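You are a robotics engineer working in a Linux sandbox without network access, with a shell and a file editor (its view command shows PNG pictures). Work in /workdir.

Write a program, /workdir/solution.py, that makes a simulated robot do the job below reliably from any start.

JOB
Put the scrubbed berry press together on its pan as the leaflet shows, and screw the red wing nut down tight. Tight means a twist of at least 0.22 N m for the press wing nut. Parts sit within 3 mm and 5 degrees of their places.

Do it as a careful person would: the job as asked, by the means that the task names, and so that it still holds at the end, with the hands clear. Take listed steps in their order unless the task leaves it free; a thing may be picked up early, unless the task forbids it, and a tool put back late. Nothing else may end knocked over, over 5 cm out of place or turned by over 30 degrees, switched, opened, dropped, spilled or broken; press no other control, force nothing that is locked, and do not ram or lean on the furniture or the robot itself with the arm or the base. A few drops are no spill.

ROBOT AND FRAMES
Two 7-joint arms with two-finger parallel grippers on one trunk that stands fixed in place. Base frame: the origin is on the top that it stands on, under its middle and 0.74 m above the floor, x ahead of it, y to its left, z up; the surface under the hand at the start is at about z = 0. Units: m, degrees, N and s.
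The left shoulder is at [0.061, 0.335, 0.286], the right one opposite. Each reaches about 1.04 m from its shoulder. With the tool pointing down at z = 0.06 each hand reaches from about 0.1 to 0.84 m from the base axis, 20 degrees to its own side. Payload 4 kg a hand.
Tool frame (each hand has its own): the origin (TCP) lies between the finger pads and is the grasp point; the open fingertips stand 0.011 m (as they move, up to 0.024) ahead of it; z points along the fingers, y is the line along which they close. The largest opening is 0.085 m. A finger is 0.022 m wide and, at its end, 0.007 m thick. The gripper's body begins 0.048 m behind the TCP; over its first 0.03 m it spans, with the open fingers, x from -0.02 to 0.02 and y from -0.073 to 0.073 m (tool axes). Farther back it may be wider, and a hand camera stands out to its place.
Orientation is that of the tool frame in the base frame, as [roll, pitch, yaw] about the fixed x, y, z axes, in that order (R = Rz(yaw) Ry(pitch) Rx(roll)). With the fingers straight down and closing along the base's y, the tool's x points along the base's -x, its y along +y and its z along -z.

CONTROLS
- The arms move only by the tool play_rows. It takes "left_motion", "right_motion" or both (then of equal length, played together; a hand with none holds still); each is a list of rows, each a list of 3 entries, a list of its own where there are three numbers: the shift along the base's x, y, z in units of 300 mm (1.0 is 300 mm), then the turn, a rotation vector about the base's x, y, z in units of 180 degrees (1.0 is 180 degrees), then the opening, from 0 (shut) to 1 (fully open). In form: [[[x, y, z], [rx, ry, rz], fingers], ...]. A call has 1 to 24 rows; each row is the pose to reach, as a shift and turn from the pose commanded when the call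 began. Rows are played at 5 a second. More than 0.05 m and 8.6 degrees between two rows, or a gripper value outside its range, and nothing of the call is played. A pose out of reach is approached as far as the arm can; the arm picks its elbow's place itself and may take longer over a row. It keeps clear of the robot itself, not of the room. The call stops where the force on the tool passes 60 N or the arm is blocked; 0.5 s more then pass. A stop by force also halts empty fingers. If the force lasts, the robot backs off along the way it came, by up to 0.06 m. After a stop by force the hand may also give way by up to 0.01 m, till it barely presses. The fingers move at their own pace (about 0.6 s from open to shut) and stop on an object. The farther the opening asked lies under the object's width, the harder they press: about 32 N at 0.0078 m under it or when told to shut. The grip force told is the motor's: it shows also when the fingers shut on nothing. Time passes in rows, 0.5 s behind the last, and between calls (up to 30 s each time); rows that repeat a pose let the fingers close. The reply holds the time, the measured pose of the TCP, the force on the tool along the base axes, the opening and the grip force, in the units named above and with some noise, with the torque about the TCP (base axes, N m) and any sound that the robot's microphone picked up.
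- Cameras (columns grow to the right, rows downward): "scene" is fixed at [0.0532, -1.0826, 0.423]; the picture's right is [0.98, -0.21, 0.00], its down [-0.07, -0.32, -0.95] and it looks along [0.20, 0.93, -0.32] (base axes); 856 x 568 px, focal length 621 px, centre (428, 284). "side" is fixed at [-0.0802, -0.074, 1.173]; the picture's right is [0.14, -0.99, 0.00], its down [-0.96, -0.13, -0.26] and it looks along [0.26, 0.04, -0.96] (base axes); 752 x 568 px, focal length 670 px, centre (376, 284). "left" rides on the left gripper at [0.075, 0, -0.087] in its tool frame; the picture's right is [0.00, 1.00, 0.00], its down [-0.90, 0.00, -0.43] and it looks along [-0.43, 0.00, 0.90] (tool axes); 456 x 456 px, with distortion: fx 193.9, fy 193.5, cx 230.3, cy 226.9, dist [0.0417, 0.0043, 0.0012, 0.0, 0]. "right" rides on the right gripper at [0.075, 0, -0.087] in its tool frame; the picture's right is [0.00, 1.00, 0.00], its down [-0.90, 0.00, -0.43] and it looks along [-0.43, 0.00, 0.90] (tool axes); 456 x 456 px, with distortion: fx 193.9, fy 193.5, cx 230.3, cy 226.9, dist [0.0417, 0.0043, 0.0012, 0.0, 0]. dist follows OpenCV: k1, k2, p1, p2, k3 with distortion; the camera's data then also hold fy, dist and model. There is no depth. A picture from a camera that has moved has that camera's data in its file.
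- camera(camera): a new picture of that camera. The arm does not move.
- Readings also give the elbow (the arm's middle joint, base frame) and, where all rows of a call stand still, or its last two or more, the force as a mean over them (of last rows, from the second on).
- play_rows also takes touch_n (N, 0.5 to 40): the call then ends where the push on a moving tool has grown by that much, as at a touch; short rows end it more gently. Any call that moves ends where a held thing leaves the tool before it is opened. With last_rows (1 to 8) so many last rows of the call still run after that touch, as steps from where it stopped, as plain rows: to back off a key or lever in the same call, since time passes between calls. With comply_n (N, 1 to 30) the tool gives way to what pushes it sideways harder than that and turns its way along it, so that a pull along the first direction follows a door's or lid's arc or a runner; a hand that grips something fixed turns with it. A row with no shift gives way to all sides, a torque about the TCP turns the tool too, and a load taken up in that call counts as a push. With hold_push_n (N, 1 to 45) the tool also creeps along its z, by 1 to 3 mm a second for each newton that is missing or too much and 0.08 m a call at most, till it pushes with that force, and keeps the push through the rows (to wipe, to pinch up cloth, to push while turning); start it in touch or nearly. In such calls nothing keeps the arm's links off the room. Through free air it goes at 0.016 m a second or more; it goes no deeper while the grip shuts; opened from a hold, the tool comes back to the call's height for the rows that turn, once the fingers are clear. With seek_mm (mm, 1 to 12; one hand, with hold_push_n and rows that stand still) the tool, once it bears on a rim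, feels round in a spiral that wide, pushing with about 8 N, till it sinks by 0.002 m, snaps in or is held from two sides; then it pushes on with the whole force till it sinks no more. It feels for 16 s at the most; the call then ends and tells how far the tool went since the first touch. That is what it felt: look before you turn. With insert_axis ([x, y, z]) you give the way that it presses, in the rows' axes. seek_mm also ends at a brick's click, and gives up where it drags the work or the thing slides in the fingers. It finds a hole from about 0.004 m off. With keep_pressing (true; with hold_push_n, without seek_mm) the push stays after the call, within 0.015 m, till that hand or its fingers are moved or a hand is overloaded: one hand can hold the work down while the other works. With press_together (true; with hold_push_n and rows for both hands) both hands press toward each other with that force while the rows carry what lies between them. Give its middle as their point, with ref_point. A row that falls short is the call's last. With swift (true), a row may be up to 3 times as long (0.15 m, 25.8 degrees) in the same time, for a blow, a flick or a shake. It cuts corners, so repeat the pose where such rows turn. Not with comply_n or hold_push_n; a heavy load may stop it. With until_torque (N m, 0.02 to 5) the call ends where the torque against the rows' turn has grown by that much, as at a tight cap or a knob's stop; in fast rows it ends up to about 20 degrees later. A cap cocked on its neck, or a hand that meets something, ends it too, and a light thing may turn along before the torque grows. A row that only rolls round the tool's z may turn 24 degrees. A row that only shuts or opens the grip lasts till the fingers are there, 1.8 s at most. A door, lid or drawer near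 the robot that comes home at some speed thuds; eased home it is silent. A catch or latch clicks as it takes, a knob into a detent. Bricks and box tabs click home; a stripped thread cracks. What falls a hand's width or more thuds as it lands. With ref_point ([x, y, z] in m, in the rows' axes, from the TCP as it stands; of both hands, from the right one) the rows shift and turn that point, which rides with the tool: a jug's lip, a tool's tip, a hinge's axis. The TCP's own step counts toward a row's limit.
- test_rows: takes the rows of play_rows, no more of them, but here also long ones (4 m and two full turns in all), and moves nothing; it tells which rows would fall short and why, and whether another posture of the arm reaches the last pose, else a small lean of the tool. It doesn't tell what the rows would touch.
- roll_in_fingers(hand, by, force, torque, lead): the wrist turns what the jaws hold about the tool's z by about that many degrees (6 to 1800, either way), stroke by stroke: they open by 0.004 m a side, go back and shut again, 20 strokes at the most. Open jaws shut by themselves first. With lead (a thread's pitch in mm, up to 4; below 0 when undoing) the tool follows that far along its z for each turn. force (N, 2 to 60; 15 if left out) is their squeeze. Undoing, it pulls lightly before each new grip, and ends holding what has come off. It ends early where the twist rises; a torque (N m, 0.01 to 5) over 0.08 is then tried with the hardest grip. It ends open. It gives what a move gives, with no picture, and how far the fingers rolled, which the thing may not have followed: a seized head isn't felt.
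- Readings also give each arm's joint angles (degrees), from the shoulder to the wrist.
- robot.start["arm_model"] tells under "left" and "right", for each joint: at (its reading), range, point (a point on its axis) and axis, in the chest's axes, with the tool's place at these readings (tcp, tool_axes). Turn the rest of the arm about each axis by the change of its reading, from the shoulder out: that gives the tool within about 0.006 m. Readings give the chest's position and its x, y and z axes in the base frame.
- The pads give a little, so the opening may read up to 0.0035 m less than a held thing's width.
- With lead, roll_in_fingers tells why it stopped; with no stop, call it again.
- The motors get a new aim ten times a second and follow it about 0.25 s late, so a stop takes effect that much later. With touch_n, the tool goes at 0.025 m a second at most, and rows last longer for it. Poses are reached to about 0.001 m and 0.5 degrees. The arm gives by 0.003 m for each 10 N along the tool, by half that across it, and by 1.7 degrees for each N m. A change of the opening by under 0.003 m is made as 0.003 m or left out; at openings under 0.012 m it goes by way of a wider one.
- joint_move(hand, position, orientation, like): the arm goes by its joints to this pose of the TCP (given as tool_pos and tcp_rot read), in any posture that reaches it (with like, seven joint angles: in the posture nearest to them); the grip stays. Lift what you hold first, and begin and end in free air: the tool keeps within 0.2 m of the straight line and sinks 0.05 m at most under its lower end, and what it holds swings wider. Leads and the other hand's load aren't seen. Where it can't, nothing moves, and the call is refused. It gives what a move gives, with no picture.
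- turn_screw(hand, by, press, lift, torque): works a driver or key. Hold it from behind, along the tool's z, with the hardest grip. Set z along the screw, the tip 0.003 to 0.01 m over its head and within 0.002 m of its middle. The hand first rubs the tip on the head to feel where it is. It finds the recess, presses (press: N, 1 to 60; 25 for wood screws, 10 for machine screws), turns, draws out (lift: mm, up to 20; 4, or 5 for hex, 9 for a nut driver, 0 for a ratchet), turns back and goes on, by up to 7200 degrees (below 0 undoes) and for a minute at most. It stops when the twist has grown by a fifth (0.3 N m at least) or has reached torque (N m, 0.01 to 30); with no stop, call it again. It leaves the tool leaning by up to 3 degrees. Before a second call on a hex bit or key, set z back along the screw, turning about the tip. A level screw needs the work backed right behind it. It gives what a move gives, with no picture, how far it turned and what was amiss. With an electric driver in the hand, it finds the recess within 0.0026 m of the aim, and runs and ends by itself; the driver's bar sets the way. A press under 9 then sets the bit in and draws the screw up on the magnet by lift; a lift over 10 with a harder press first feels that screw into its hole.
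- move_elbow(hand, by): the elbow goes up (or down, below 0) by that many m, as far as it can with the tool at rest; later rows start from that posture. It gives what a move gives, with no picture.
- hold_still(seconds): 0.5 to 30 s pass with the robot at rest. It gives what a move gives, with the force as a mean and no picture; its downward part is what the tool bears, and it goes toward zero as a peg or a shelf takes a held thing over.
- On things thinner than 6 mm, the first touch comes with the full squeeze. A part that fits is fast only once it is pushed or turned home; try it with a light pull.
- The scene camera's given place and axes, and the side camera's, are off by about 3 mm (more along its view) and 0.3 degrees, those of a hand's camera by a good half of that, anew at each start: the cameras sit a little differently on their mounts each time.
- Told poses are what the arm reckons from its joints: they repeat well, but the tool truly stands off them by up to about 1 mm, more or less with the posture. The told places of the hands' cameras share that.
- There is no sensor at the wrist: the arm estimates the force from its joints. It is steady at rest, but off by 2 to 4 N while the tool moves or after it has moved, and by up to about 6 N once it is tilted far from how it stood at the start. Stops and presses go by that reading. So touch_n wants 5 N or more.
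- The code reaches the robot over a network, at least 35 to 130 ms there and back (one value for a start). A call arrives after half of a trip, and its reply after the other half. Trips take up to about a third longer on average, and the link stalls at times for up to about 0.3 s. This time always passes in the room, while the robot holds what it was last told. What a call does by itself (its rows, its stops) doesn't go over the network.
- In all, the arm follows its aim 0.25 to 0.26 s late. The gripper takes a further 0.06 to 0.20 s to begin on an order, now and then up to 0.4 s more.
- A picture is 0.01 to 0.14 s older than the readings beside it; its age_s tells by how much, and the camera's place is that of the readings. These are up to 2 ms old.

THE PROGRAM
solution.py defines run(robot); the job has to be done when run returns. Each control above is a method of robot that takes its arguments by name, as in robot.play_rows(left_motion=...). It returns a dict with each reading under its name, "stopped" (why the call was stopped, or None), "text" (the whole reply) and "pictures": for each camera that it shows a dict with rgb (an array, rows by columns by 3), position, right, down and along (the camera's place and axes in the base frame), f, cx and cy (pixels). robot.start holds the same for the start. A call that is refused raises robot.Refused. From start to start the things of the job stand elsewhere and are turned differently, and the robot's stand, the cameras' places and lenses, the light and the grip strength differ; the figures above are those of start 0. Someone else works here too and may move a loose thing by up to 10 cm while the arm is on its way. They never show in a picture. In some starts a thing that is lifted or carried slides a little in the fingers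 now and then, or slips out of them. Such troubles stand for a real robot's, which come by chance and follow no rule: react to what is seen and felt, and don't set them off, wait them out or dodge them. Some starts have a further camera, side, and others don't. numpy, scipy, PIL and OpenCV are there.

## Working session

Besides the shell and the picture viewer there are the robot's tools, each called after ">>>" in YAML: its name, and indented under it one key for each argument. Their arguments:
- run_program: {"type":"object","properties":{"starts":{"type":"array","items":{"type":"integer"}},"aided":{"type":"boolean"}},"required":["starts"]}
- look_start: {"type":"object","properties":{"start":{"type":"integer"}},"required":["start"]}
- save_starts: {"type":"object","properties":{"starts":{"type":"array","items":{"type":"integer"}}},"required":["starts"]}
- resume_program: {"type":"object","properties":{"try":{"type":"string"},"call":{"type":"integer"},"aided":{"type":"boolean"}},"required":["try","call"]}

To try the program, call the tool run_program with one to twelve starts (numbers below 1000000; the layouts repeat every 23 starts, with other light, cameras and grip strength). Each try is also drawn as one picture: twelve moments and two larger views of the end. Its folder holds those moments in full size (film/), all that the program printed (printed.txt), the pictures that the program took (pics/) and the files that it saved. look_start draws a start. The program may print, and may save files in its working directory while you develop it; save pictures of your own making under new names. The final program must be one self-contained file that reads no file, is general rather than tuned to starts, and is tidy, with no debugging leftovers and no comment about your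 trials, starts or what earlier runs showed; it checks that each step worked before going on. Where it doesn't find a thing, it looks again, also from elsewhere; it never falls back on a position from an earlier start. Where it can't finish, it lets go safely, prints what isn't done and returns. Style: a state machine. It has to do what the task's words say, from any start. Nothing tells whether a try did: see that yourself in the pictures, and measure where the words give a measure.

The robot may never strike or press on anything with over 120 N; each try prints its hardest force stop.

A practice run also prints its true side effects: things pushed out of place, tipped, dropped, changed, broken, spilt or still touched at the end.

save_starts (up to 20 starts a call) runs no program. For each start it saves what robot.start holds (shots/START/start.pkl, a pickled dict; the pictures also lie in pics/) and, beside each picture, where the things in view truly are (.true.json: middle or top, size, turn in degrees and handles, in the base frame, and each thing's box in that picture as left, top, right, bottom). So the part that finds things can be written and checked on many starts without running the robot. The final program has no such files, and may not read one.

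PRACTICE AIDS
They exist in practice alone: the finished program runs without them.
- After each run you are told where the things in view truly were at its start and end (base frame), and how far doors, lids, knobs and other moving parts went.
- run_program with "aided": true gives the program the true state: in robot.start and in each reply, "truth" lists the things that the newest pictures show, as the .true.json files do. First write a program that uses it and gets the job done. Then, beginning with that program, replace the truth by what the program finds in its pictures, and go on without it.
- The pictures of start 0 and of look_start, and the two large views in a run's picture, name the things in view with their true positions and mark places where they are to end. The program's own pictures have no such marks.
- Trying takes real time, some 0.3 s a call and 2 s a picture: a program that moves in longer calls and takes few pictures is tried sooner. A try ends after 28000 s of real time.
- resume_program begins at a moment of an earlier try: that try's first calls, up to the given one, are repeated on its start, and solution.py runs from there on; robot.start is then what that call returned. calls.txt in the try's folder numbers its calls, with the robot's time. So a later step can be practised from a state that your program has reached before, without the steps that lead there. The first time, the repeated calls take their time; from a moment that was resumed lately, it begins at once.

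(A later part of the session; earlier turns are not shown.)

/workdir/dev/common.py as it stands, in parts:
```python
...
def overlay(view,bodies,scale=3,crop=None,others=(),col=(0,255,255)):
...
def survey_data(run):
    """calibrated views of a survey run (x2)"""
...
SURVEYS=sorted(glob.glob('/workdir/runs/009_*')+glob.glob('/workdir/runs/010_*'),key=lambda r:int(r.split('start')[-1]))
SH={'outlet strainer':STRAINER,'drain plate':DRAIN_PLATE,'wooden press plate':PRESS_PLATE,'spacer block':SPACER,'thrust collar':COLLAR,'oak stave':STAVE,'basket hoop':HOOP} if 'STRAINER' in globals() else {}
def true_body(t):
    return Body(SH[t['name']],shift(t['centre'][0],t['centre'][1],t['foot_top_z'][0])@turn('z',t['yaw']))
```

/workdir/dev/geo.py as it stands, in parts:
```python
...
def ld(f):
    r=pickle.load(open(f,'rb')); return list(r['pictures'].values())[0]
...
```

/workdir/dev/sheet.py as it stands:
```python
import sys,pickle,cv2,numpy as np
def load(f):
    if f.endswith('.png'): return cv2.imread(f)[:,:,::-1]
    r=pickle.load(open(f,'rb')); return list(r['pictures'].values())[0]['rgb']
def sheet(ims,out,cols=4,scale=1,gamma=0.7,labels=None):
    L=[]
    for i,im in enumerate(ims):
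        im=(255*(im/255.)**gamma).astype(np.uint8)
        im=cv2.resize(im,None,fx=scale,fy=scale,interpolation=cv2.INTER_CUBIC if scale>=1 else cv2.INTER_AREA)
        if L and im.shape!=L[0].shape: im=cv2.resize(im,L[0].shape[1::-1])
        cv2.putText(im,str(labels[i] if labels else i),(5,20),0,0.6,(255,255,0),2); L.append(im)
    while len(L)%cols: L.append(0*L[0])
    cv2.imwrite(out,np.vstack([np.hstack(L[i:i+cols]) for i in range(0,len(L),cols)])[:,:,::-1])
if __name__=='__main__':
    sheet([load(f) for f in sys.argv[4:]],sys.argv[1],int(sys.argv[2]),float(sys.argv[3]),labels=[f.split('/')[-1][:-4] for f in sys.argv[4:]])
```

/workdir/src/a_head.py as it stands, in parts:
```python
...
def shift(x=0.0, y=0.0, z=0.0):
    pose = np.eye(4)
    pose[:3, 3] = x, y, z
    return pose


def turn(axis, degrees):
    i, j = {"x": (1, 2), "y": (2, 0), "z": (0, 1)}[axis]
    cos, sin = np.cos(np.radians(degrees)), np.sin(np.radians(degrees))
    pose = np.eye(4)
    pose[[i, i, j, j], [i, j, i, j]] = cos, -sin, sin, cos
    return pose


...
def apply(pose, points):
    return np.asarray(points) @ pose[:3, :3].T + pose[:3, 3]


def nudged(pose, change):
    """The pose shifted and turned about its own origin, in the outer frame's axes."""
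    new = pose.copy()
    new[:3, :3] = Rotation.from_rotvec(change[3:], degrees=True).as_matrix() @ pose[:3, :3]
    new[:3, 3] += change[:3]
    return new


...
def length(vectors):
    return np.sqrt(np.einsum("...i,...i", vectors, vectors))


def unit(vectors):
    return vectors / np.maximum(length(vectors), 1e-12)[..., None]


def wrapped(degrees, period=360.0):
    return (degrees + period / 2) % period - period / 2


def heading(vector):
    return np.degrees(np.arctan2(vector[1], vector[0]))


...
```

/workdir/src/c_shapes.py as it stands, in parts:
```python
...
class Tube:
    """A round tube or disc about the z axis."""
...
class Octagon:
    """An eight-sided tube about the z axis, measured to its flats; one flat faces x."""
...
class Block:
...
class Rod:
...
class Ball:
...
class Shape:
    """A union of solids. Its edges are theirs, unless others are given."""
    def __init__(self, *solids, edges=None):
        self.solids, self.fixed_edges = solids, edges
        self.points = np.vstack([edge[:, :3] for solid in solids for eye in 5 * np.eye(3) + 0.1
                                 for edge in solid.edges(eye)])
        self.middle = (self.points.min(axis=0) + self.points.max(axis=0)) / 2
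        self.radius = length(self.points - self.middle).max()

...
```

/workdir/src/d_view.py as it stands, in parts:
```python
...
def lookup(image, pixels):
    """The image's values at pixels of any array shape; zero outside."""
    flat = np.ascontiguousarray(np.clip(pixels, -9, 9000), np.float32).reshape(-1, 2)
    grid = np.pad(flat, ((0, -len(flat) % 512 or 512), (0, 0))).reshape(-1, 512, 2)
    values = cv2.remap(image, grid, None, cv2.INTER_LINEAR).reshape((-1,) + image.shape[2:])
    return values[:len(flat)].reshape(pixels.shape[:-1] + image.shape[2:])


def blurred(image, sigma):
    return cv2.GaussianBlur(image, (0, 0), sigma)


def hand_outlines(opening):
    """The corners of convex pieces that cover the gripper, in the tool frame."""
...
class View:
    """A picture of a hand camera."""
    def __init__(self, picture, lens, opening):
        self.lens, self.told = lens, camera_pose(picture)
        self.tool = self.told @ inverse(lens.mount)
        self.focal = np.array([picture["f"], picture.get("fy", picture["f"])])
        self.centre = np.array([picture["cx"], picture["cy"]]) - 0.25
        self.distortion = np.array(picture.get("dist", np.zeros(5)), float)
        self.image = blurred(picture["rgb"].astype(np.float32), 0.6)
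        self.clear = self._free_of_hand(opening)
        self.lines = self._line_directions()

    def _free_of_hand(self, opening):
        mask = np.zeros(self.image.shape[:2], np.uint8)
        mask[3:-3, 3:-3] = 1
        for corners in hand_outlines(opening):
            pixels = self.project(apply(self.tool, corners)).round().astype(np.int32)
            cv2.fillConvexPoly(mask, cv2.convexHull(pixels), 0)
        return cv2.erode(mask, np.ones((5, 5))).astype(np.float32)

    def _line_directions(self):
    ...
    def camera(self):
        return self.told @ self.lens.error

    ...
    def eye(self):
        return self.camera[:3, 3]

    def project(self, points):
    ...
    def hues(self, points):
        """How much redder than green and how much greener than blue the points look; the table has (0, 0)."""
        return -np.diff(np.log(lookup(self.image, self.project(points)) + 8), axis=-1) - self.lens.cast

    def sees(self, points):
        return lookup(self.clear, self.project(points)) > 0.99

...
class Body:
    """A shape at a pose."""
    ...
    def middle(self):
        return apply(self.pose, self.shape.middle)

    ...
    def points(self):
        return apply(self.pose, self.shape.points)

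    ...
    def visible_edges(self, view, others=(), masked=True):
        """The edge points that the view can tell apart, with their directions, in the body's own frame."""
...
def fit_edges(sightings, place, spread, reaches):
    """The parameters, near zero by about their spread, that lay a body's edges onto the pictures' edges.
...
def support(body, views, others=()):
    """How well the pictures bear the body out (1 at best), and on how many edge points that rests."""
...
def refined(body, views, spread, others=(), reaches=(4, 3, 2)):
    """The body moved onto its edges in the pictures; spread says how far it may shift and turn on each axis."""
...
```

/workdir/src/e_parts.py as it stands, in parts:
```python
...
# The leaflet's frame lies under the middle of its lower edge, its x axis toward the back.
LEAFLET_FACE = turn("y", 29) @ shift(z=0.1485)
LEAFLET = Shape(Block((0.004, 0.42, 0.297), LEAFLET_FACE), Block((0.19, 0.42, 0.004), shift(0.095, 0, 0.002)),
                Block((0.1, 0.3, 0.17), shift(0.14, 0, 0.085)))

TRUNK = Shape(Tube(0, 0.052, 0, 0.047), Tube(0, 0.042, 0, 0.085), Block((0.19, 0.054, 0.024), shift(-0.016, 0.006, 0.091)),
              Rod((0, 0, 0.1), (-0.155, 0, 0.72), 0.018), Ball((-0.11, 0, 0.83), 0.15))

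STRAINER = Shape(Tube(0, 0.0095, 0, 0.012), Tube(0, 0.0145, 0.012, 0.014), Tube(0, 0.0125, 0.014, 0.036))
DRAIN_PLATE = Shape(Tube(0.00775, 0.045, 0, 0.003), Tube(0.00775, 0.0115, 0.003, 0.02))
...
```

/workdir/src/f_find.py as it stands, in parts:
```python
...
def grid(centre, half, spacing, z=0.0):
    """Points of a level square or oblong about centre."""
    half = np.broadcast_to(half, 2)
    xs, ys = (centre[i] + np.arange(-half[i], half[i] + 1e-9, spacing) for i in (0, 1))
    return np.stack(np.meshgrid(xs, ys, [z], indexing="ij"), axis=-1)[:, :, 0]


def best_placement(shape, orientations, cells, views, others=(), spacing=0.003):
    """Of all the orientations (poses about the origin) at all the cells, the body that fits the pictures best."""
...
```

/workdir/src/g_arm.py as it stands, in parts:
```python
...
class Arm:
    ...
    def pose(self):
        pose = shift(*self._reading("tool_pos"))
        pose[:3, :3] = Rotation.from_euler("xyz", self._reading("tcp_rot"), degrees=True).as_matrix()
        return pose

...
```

View /workdir/v/a.png

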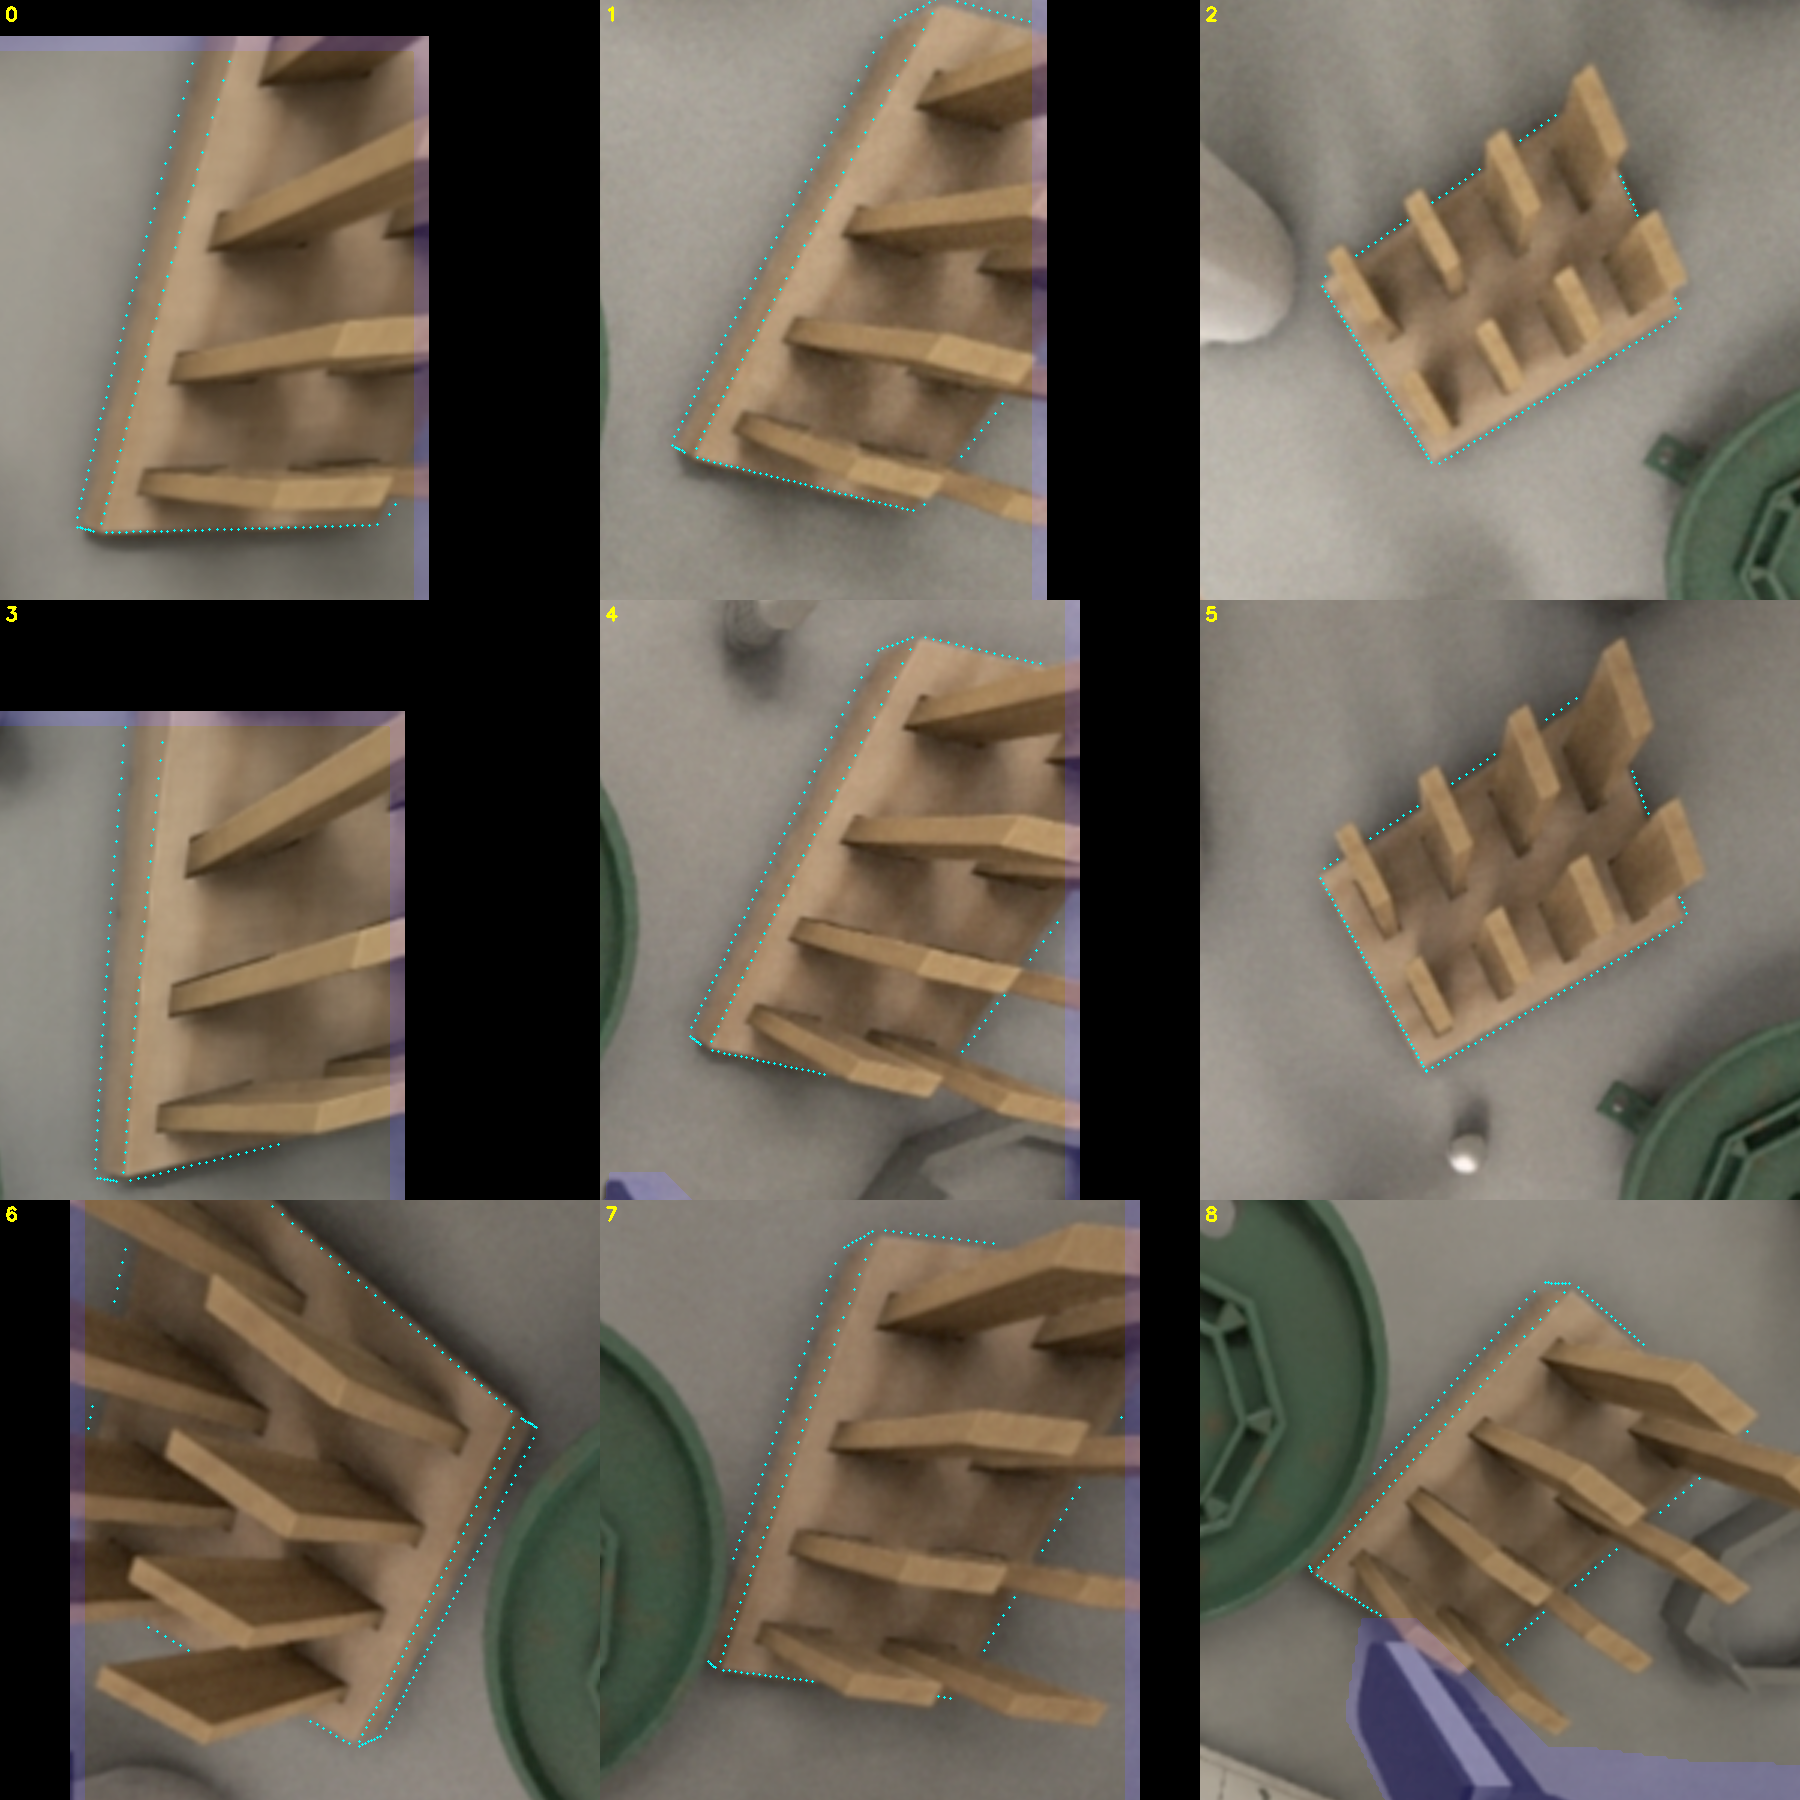

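```bash
cd /workdir; python3 - <<'E'
p='src/e_parts.py'; s=open(p).read()
i=s.index('STRAINER = Shape(')
s=s[:i]+'''RACK_BLOCK = Block((0.128, 0.184, 0.022), shift(z=0.011))
RACK = Shape(RACK_BLOCK)
SLOTS = [shift(x, y, 0.006) for x in (-0.033, 0.033) for y in (-0.069, -0.023, 0.023, 0.069)]


@dataclass(eq=False)
class Kind:
    """A kind of thing. Its hue is as View.hues gives it; a turn by period about its z axis leaves it the same."""
    name: str
    shape: Shape
    hue: tuple
    period: int = 0


METAL = (0.0, 0.0)
STRAINER = Kind("strainer", Shape(Tube(0, 0.0095, 0, 0.012), Tube(0, 0.0145, 0.012, 0.014), Tube(0, 0.0125, 0.014, 0.036)), METAL)
DRAIN_PLATE = Kind("drain plate", Shape(Tube(0.00775, 0.045, 0, 0.003), Tube(0.00775, 0.0115, 0.003, 0.02)), METAL)
PRESS_PLATE = Kind("press plate", Shape(Tube(0.0125, 0.045, 0, 0.016), Tube(0.0125, 0.025, 0.016, 0.03)), (0.15, 0.17))
SPACER = Kind("spacer", Shape(Tube(0.00775, 0.027, 0, 0.022)), (0.26, 0.21))
COLLAR = Kind("collar", Shape(Tube(0.00775, 0.022, 0, 0.01)), (0.24, 0.9))
STAVE = Kind("stave", Shape(Block((0.036, 0.01, 0.095), shift(z=0.0475))), (0.2, 0.29), 180)
HOOP = Kind("hoop", Shape(Octagon(0.053, 0.065, 0.015, 0.018), Octagon(0.062, 0.065, 0, 0.015),
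             *[Block((0.004, 0.03, 0.026), shift(x, 0, 0.031)) for x in (-0.063, 0.063)]), METAL, 180)
NUT = Kind("wing nut", Shape(Tube(0.0075, 0.0155, 0, 0.03),
            *[Rod((side * 0.016, 0, 0.021), (side * 0.045, 0, 0.021), 0.0055) for side in (-1, 1)],
            *[Ball((side * 0.05, 0, 0.021), 0.0095) for side in (-1, 1)]), (0.8, 0.08), 180)
FULL_RACK = Kind("rack", Shape(RACK_BLOCK, *[Block((0.036, 0.01, 0.095), slot @ shift(z=0.0475)) for slot in SLOTS],
                               edges=[edge for edge in RACK_BLOCK.rims if edge[:, 2].min() > 0.02]), (0.19, 0.24), 180)
'''
open(p,'w').write(s)

p='src/c_shapes.py'; s=open(p).read()
s=s.replace('''        self.points = np.vstack([edge[:, :3] for solid in solids for eye in 5 * np.eye(3) + 0.1
                                 for edge in solid.edges(eye)])
''','''        self.hulls = [np.vstack([edge[:, :3] for eye in 5 * np.eye(3) + 0.1 for edge in solid.edges(eye)])
                      for solid in solids]
        self.points = np.vstack(self.hulls)
''')
open(p,'w').write(s)

p='src/d_view.py'; s=open(p).read()
s=s.replace('''    def _free_of_hand(self, opening):
        mask = np.zeros(self.image.shape[:2], np.uint8)
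        mask[3:-3, 3:-3] = 1
        for corners in hand_outlines(opening):
            pixels = self.project(apply(self.tool, corners)).round().astype(np.int32)
            cv2.fillConvexPoly(mask, cv2.convexHull(pixels), 0)
        return cv2.erode(mask, np.ones((5, 5))).astype(np.float32)
''','''    def uncovered(self, hulls):
        """1 at the pixels that none of the convex hulls covers, else 0."""
        mask = np.zeros(self.image.shape[:2], np.uint8)
        mask[3:-3, 3:-3] = 1
        for corners in hulls:
            corners = corners[(corners - self.eye) @ self.camera[:3, 2] > 0.005]
            if len(corners):
                cv2.fillConvexPoly(mask, cv2.convexHull(self.project(corners).round().astype(np.int32)), 0)
        return cv2.erode(mask, np.ones((5, 5))).astype(np.float32)
''')
s=s.replace('self.clear = self._free_of_hand(opening)','self.clear = self.uncovered(apply(self.tool, corners) for corners in hand_outlines(opening))')
open(p,'w').write(s)

p='src/f_find.py'; s=open(p).read()
s+='''

def likeness(kind, views, cells, others):
    """In what share of the views each cell looks like the kind: by its colour, and metal by its edges too."""
    votes, count = np.zeros(cells.shape[:2]), np.full(cells.shape[:2], 0.3)
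    for view in views:
        pixels = view.project(cells)
        free = view.uncovered(apply(body.pose, hull) for body in others for hull in body.shape.hulls)
        weight = lookup(view.clear * free, pixels) * np.clip(unit(view.eye - cells)[..., 2] * 2 - 0.8, 0, 1)
        alike = length(view.hues(cells) - kind.hue) < 0.06 + 0.2 * length(np.array(kind.hue))
        votes += weight * alike * (lookup(blurred(length(view.lines), 1.5), pixels) if kind.hue == METAL else 1)
        count += weight
    return votes / count


def nearest_views(point, views, count=4):
    return sorted((view for view in views if view.sees(point)), key=lambda view: length(view.eye - point))[:count]


def candidates(kind, views, centre, half, others, count):
    """The likeliest bodies of the kind that stand on the bench about centre, each with its support."""
    shape, spacing = kind.shape, 0.004
    cells = grid(centre, half, spacing, min(shape.middle[2], 0.02))
    radius = length(shape.points[:, :2]).max()
    disc = length(grid((0, 0), spacing * np.ceil(1.5 * radius / spacing + 2), spacing))
    inside = disc < radius
    kernel = inside / inside.sum() - 0.5 * ~inside / (~inside).sum()
    match = cv2.filter2D(likeness(kind, views, cells, others), -1, kernel, borderType=cv2.BORDER_CONSTANT)
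    found = []
    while len(found) < count and match.max() > 0.03:
        cell = cells[np.unravel_index(match.argmax(), match.shape)]
        match[length(cells - cell) < 1.3 * radius + 0.01] = 0
        near = nearest_views(cell, views)
        body = best_placement(shape, [turn("z", angle) for angle in range(0, kind.period or 1, 9)],
                              grid(cell, 0.012 + radius / 5, 0.003).reshape(-1, 3), near, others)
        body = refined(body, near, (0.004, 0.004, 0, 0, 0, 5 * bool(kind.period)), others)
        found.append((support(body, near, others)[0], body))
    return sorted(found, key=lambda pair: -pair[0])


def find_leaflet(views, pan):
    cells = grid(pan.pose[:3, 3] + [0.22, 0, 0], (0.12, 0.36), 0.008).reshape(-1, 3)
    leaflet = best_placement(LEAFLET, [turn("z", angle) for angle in range(-16, 17, 2)], cells, views, spacing=0.008)
    return refined(leaflet, views, (0.01, 0.01, 0, 0, 0, 3), reaches=(6, 4, 3))
'''
open(p,'w').write(s)
p='src/e_parts.py'; s=open(p).read()
s=s.replace('''LEAFLET_FACE = turn("y", 29) @ shift(z=0.1485)
LEAFLET = Shape(Block((0.004, 0.42, 0.297), LEAFLET_FACE), Block((0.19, 0.42, 0.004), shift(0.095, 0, 0.002)),
                Block((0.1, 0.3, 0.17), shift(0.14, 0, 0.085)))''','''SHEET = Block((0.002, 0.42, 0.297), turn("y", 29) @ shift(z=0.1485))
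LEAFLET = Shape(SHEET, Block((0.19, 0.42, 0.002), shift(0.1, 0, 0.001)), Block((0.08, 0.3, 0.15), shift(0.15, 0, 0.075)),
                edges=SHEET.rims)''')
open(p,'w').write(s)
E
sed -i "s/SH={'outlet strainer':STRAINER/KIND={'outlet strainer':STRAINER/; s/return Body(SH\[t\['name'\]\],/return Body(KIND[t['name']].shape,/" dev/common.py
cat > /tmp/t.py <<'E'
import sys; sys.path.insert(0,'/workdir/dev')
from common import *
ims=[]
for r in SURVEYS:
    arms,P,V,tr=survey_data(r); views=V['left']+V['right']; t0=time.time()
    lf=find_leaflet(views,P[0]); t1=time.time()-t0
    vs=nearest_views(lf.middle,views,8); sight=[(v,lf.visible_edges(v)) for v in views]
    def place(x,v): return nudged(lf.pose,[x[0],x[1],x[2],0,0,x[3]])@turn('y',29+x[4])@np.diag([1,1+x[5]/.42,1+x[6]/.297,1])@turn('y',-29)
    print(r[-8:],lf.pose[:2,3],round(heading(lf.pose[:3,0]),1),np.round(support(lf,views),2),round(t1,1),fit_edges(sight,place,(.01,.01,.003,2,3,.01,.01),(6,5,4,3,2,2)))
    ims.append(overlay(vs[0],[lf],1))
sheet(ims,'v/a.png',5,0.8,gamma=.8)
E
python3 /tmp/t.py
```

```text
9_start0 [ 0.5526 -0.1255] -2.2 [  0.95 548.  ] 5.1 [-0.0022 -0.      0.0037  0.0973  0.9649  0.0008 -0.    ]
0_start2 [0.5239 0.2938] -0.2 [  0.9 520. ] 4.9 [-0.0039  0.0013  0.0066 -0.1201  1.097  -0.0003 -0.    ]
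0_start3 [ 0.5415 -0.049 ] 2.6 [  0.92 564.  ] 5.1 [-0.0015  0.0001  0.0028  0.0468  0.5748  0.0018 -0.    ]
0_start4 [0.5543 0.2533] -1.2 [  0.94 500.  ] 4.6 [-0.0018 -0.0002  0.003  -0.0483  0.5939  0.0005 -0.    ]
0_start5 [0.5439 0.1459] 0.8 [  0.91 625.  ] 4.9 [-0.0015  0.0007  0.0025  0.0638  0.5544  0.0015  0.    ]
0_start6 [0.4694 0.1674] -1.5 [  0.93 793.  ] 5.0 [-0.001   0.0005  0.0028  0.0573  0.8848  0.0012  0.    ]
0_start8 [0.5545 0.0721] 0.4 [  0.95 565.  ] 5.0 [-0.0016  0.0004  0.0031  0.1574  0.7168  0.001   0.    ]
_start10 [0.5529 0.0229] 0.7 [  0.93 527.  ] 4.6 [-0.0017  0.0007  0.0029  0.1597  0.4633  0.0011 -0.    ]
_start11 [ 0.5097 -0.0173] 0.1 [  0.93 536.  ] 4.6 [-0.0015  0.0011  0.0026  0.0396  0.4567  0.0013  0.    ]
_start13 [0.5274 0.1444] -3.2 [  0.93 648.  ] 4.7 [-0.0025  0.0003  0.0053 -0.0238  1.4842 -0.0001 -0.    ]
_start17 [0.5196 0.3393] -4.0 [  0.94 570.  ] 4.6 [-0.0023  0.0004  0.0042  0.0402  0.9444  0.0006  0.    ]
_start18 [0.5173 0.0173] 5.5 [  0.92 594.  ] 4.8 [-0.0025 -0.0005  0.0046 -0.0297  1.2938  0.0004 -0.    ]
_start19 [0.4867 0.3334] -2.7 [  0.9 671. ] 4.6 [-0.0014 -0.001   0.0034 -0.0273  0.8811 -0.0022 -0.002 ]
_start21 [0.5143 0.0951] 3.8 [  0.94 661.  ] 4.8 [-0.0021  0.0008  0.0044  0.0356  0.8438  0.001   0.    ]
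```

View /workdir/v/a.png

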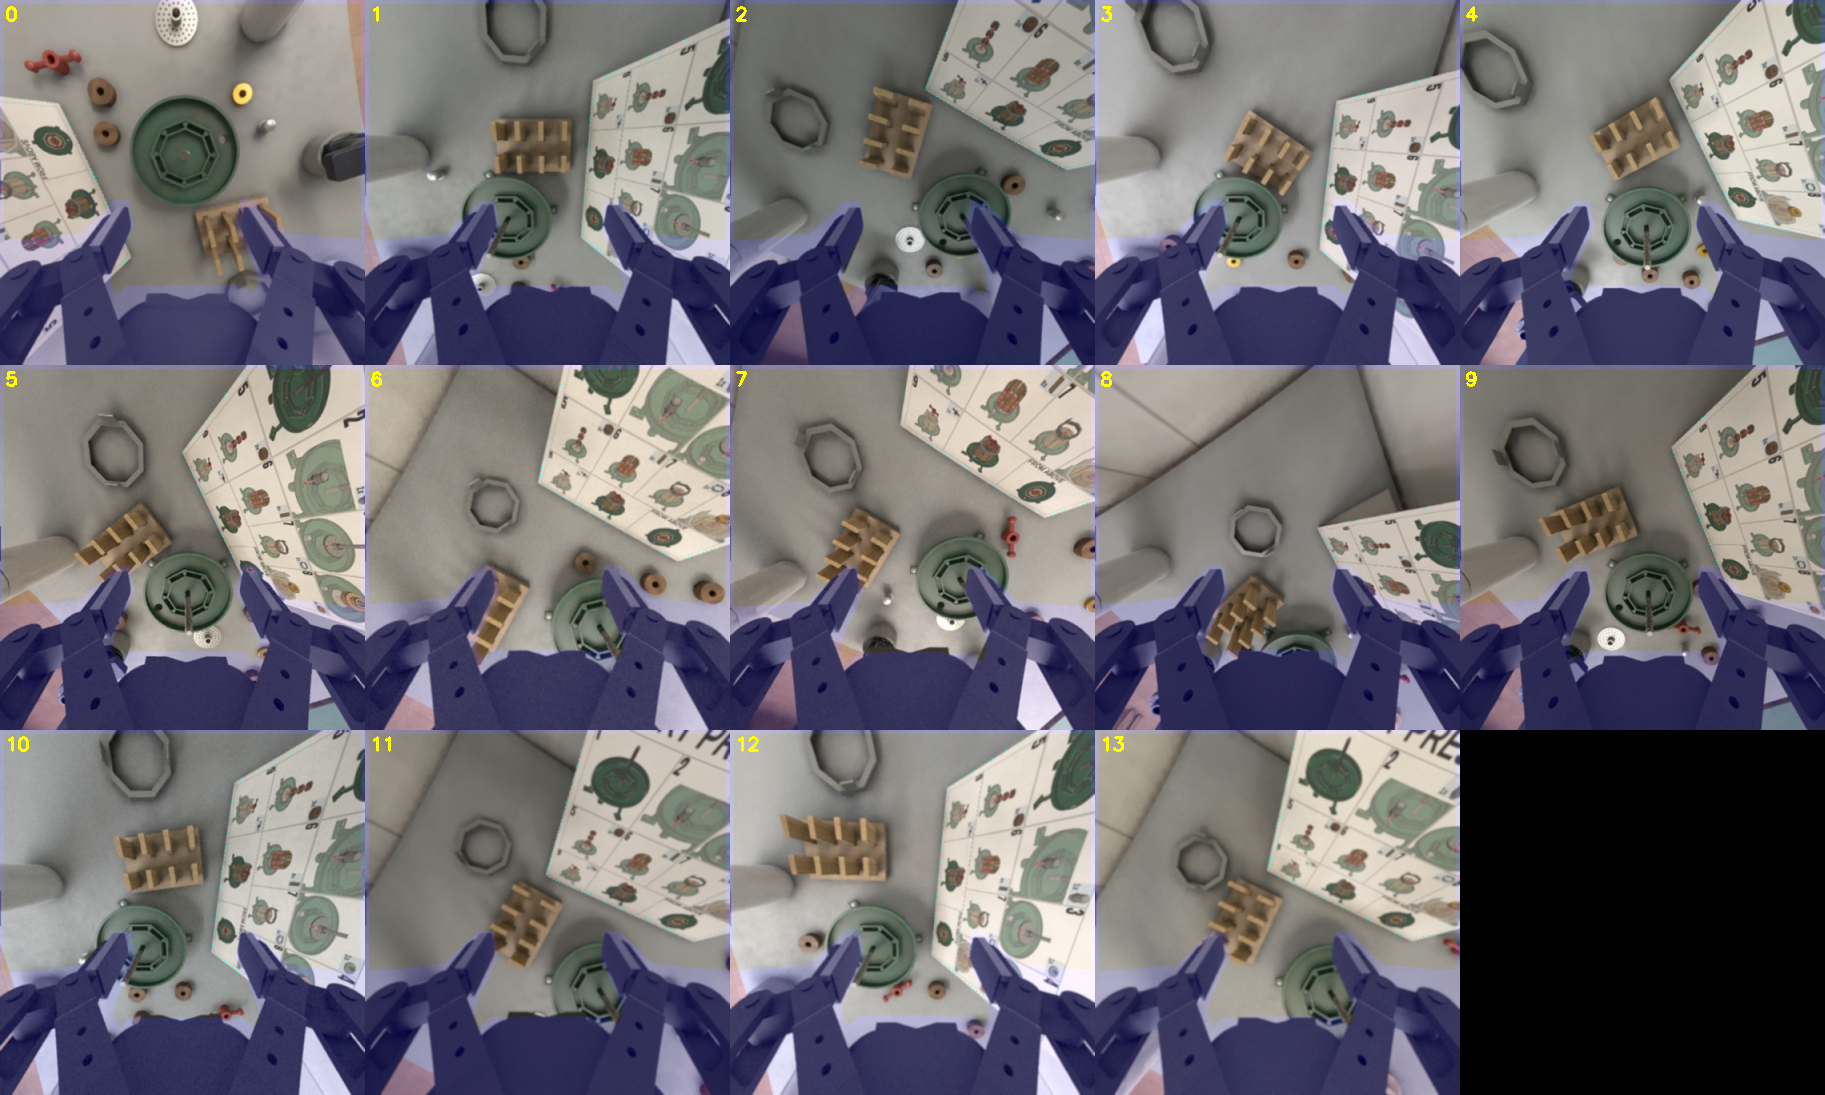

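```bash
cd /workdir; python3 - <<'E'
p='src/e_parts.py'; s=open(p).read()
s=s.replace('turn("y", 29) @ shift(z=0.1485))','shift(z=0.003) @ turn("y", 30) @ shift(z=0.1485))')
open(p,'w').write(s)
p='src/f_find.py'; s=open(p).read()
s=s.replace('''    cells = grid(pan.pose[:3, 3] + [0.22, 0, 0], (0.12, 0.36), 0.008).reshape(-1, 3)
    leaflet = best_placement(LEAFLET, [turn("z", angle) for angle in range(-16, 17, 2)], cells, views, spacing=0.008)
''','''    centre = pan.pose[:3, 3] + [0.22, 0, 0]
    views = nearest_views(centre, views, 8)
    leaflet = best_placement(LEAFLET, [turn("z", angle) for angle in range(-15, 16, 3)],
                             grid(centre, (0.12, 0.36), 0.01).reshape(-1, 3), views, spacing=0.01)
''')
open(p,'w').write(s)
E
cat > /tmp/t.py <<'E'
import sys; sys.path.insert(0,'/workdir/dev')
from common import *
for r in SURVEYS[int(sys.argv[1])::2]:
    arms,P,V,tr=survey_data(r); views=V['left']+V['right']; t0=time.time()
    lf=find_leaflet(views,P[0]); others=[P[0],Body(TRUNK,np.eye(4)),lf]+[a.base for a in arms.values()]
    line=f'{r[-7:]} lf {support(lf,views)[0]:.2f} '
    for kind,n in ((FULL_RACK,1),(PRESS_PLATE,1),(NUT,1),(COLLAR,1),(SPACER,3),(HOOP,1),(DRAIN_PLATE,1),(STRAINER,1)):
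        C=candidates(kind,views,(0.35,P[0].pose[1,3]),(0.4,0.6),others,n+2)
        T=[true_body(t) for t in tr if KIND[t['name']] is kind]
        if kind is FULL_RACK:
            T=[true_body(t) for t in tr if KIND[t['name']] is STAVE]; p=T[0].pose.copy(); p[:3,3]=np.mean([b.pose[:3,3] for b in T],0); T=[Body(RACK,p)]
        line+=f'| {kind.name[:4]} '
        for i,(sc,b) in enumerate(C):
            line+=f'{sc:.2f}'
            if i<n and T: line+=f'({min(length(b.pose[:2,3]-t.pose[:2,3]) for t in T)*1000:.1f}'+(f',{wrapped(heading(b.pose[:3,0])-heading(T[0].pose[:3,0]),180):.0f}' if kind.period else '')+')'
            line+=' '
        others+=[b for _,b in C[:n]]
    print(line,round(time.time()-t0,1),flush=True)
E
python3 /tmp/t.py 0 > /tmp/o0 & python3 /tmp/t.py 1 > /tmp/o1; wait; cat /tmp/o0 /tmp/o1
```

```text
_start0 lf 0.96 | rack 0.81(0.4,0) 0.19 0.18 | pres 0.84(0.4) 0.44 0.43 | wing 0.69 | coll 0.90(1.1) | spac 0.87(1.0) 0.87(1.1) 0.81(0.6) 0.19 0.11 | hoop 0.70(1.7,-0) 0.13 0.03 | drai 0.78(1.3) 0.11 0.02 | stra 0.47(2.6) 0.08 0.05  10.8
_start3 lf 0.93 | rack 0.83(0.6,-0) 0.30 0.22 | pres 0.81(1.4) 0.45 0.44 | wing 0.68 | coll 0.94(1.4) | spac 0.87(0.5) 0.84(1.3) 0.80(1.2) 0.27 0.07 | hoop 0.73(1.2,0) 0.17 0.12 | drai 0.70(1.0) 0.15 0.12 | stra 0.48(0.4) 0.41 0.20  11.2
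_start5 lf 0.92 | rack 0.84(0.8,0) 0.19 0.18 | pres 0.86(0.9) 0.42 0.34 | wing 0.76 | coll 0.87(1.5) | spac 0.90(0.6) 0.87(0.6) 0.87(0.6) 0.04 | hoop 0.79(0.4,-1) 0.14 0.03 | drai 0.86(1.6) 0.19 0.07 | stra 0.65(1.4) 0.17 0.00  10.7
_start8 lf 0.95 | rack 0.80(0.5,0) 0.23 0.18 | pres 0.86(0.3) 0.47 0.37 | wing 0.70 | coll 0.87(0.9) | spac 0.88(0.7) 0.87(0.3) 0.74(0.9) 0.12 0.01 | hoop 0.75(1.2,-0) 0.16 0.03 | drai 0.84(1.0) 0.22 0.20 | stra 0.51(1.9) 0.13 0.00  11.2
start11 lf 0.94 | rack 0.82(2.1,0) 0.19 0.18 | pres 0.86(1.0) 0.47 0.46 | wing 0.69 | coll 0.84(1.2) | spac 0.86(0.8) 0.83(1.7) 0.78(2.2) 0.24 0.04 | hoop 0.78(2.2,-1) 0.14 -0.01 | drai 0.81(1.2) 0.26 0.04 | stra 0.55(1.4) 0.24 0.13  11.2
start17 lf 0.94 | rack 0.83(1.1,-0) 0.16 0.16 | pres 0.87(1.3) 0.44 0.43 | wing 0.74 | coll 0.90(0.8) | spac 0.89(0.5) 0.88(0.6) 0.83(1.6) 0.06 0.03 | hoop 0.80(1.1,0) 0.15 0.03 | drai 0.86(1.1) 0.11 0.06 | stra 0.46(0.8) 0.30 0.13  12.0
start19 lf 0.91 | rack 0.74(2.0,0) 0.39 0.27 | pres 0.87(2.0) 0.46 0.38 | wing 0.65 | coll 0.89(1.7) | spac 0.90(0.9) 0.85(1.1) 0.78(2.0) 0.19 0.11 | hoop 0.74(3.2,-0) 0.20 0.07 | drai 0.82(1.5) 0.20 0.19 | stra 0.39(2.3) 0.29 0.09  11.3
_start2 lf 0.93 | rack 0.75(0.8,-0) 0.19 0.12 | pres 0.87(2.1) 0.49 0.39 | wing 0.65 | coll 0.88(1.4) | spac 0.86(1.8) 0.86(0.6) 0.84(0.7) 0.67 0.06 | hoop 0.80(0.8,-0) 0.18 0.09 | drai 0.72(0.7) 0.21 0.13 | stra 0.48(237.1) 0.39 0.21  10.9
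_start4 lf 0.94 | rack 0.75(1.1,-0) 0.18 0.17 | pres 0.89(1.4) 0.49 0.40 | wing 0.74 | coll 0.90(1.2) | spac 0.91(2.3) 0.87(2.5) 0.84(1.7) 0.33 0.05 | hoop 0.78(0.5,-0) 0.15 0.14 | drai 0.87(1.6) 0.28 0.11 | stra 0.54(1.3) 0.10 0.00  11.2
_start6 lf 0.94 | rack 0.73(0.9,0) 0.26 0.24 | pres 0.85(1.3) 0.54 0.44 | wing 0.68 | coll 0.87(1.8) | spac 0.89(0.7) 0.87(1.4) 0.86(1.1) 0.25 | hoop 0.83(1.0,-0) 0.22 0.14 | drai 0.76(0.3) 0.12 -0.10 | stra 0.52(2.5) 0.17 0.11  11.5
start10 lf 0.94 | rack 0.86(1.0,-0) 0.27 0.14 | pres 0.85(1.4) 0.43 0.41 | wing 0.73 | coll 0.89(1.6) | spac 0.88(1.3) 0.87(1.7) 0.87(1.3) 0.05 0.01 | hoop 0.75(0.7,-1) 0.13 0.03 | drai 0.88(1.5) 0.16 0.10 | stra 0.50(1.1) 0.39 0.00  10.9
start13 lf 0.93 | rack 0.77(1.4,-0) 0.18 0.18 | pres 0.86(2.3) 0.50 0.36 | wing 0.74 | coll 0.86(1.0) | spac 0.87(0.8) 0.83(1.7) 0.83(1.0) 0.10 0.03 | hoop 0.78(1.3,1) 0.15 0.02 | drai 0.78(0.7) 0.15 0.08 | stra 0.47(2.6) 0.27 0.19  12.0
start18 lf 0.94 | rack 0.74(1.7,0) 0.18 0.17 | pres 0.84(2.0) 0.45 0.43 | wing 0.69 | coll 0.86(2.2) | spac 0.87(0.6) 0.87(0.5) 0.82(1.4) 0.08 0.03 | hoop 0.72(0.9,-0) 0.15 0.02 | drai 0.66(1.6) 0.20 0.18 | stra 0.50(1.0) 0.14 0.11  11.6
start21 lf 0.95 | rack 0.80(0.3,0) 0.18 0.14 | pres 0.85(0.6) 0.41 0.40 | wing 0.69 | coll 0.82(0.8) | spac 0.87(1.1) 0.85(1.3) 0.81(0.5) 0.05 0.04 | hoop 0.73(0.2,-0) 0.14 0.04 | drai 0.72(0.2) 0.14 0.09 | stra 0.34(29.6) 0.25 0.14  11.1
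```

```bash
cd /workdir; ls runs/007_start0 | tr '\n' ' '; cat > /tmp/t.py <<'E'
import sys; sys.path.insert(0,'/workdir/dev')
from common import *
ims=[]
for r in SURVEYS:
    if not r.endswith(('start2','start21','start3','start19','start10')): continue
    arms,P,V,tr=survey_data(r); views=V['left']+V['right']
    b=true_body(tr[0]); 
    for v in nearest_views(b.middle,views,8)[:8]: ims.append(cv2.resize(overlay(v,[Body(Shape(Ball((0,0,0.018),0.03)),b.pose)],4,60),(230,230)))
    while len(ims)%8: ims.append(0*ims[0])
sheet(ims,'v/a.png',8,1,gamma=.9)
E
python3 /tmp/t.py
```

```text
calls.txt collar_021_right.pkl collar_022_left.pkl collar_023_right.pkl collar_024_left.pkl drain_009_right.pkl drain_010_left.pkl drain_011_right.pkl drain_012_left.pkl film.png grip_000_left.pkl grip_001_scene.pkl grip_002_left.pkl grip_004_left.pkl grip_005_left.pkl grip_007_left.pkl own_003_right.pkl own_006_right.pkl own_008_right.pkl press_013_right.pkl press_014_left.pkl press_015_right.pkl press_016_left.pkl printed.txt solution.py spacer_017_right.pkl spacer_018_left.pkl spacer_019_right.pkl spacer_020_left.pkl strainer_025_right.pkl strainer_026_left.pkl strainer_027_right.pkl strainer_028_left.pkl 
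```

View /workdir/v/a.png

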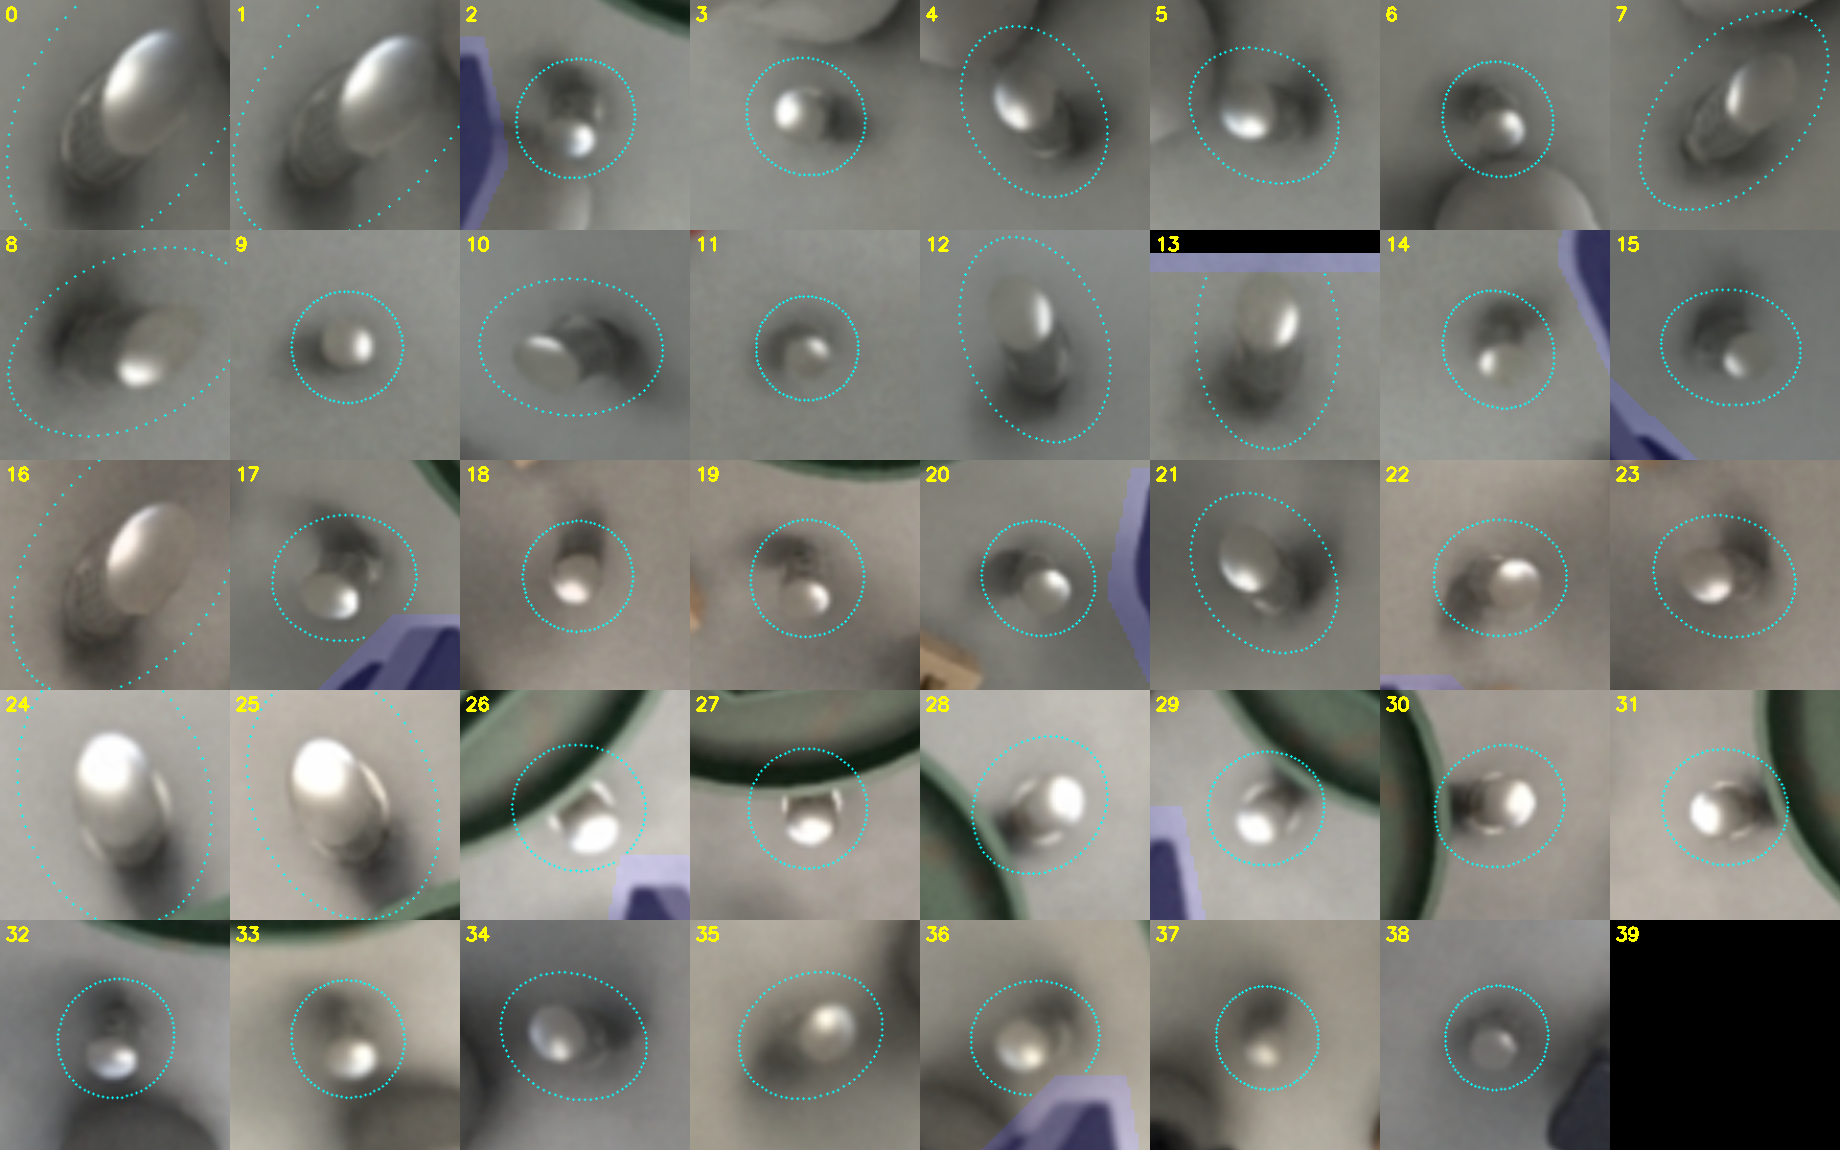

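```bash
cd /workdir; cat > /tmp/t.py <<'E'
import sys; sys.path.insert(0,'/workdir/dev')
from common import *
ims=[]
for f,pt in (('025_right',(0.116,-0.115,0.018)),('026_left',(0.116,-0.115,0.018)),('027_right',None),('028_left',None)):
    p=ld(f'runs/007_start0/strainer_{f}.pkl'); print(np.round(p['position'],3))
    ims.append(p['rgb'])
sheet(ims,'v/a.png',2,2,gamma=.9)
E
python3 /tmp/t.py
```

```text
[ 0.143 -0.043  0.147]
[ 0.401 -0.12   0.357]
[ 0.475 -0.214  0.467]
[ 0.401 -0.121  0.357]
```

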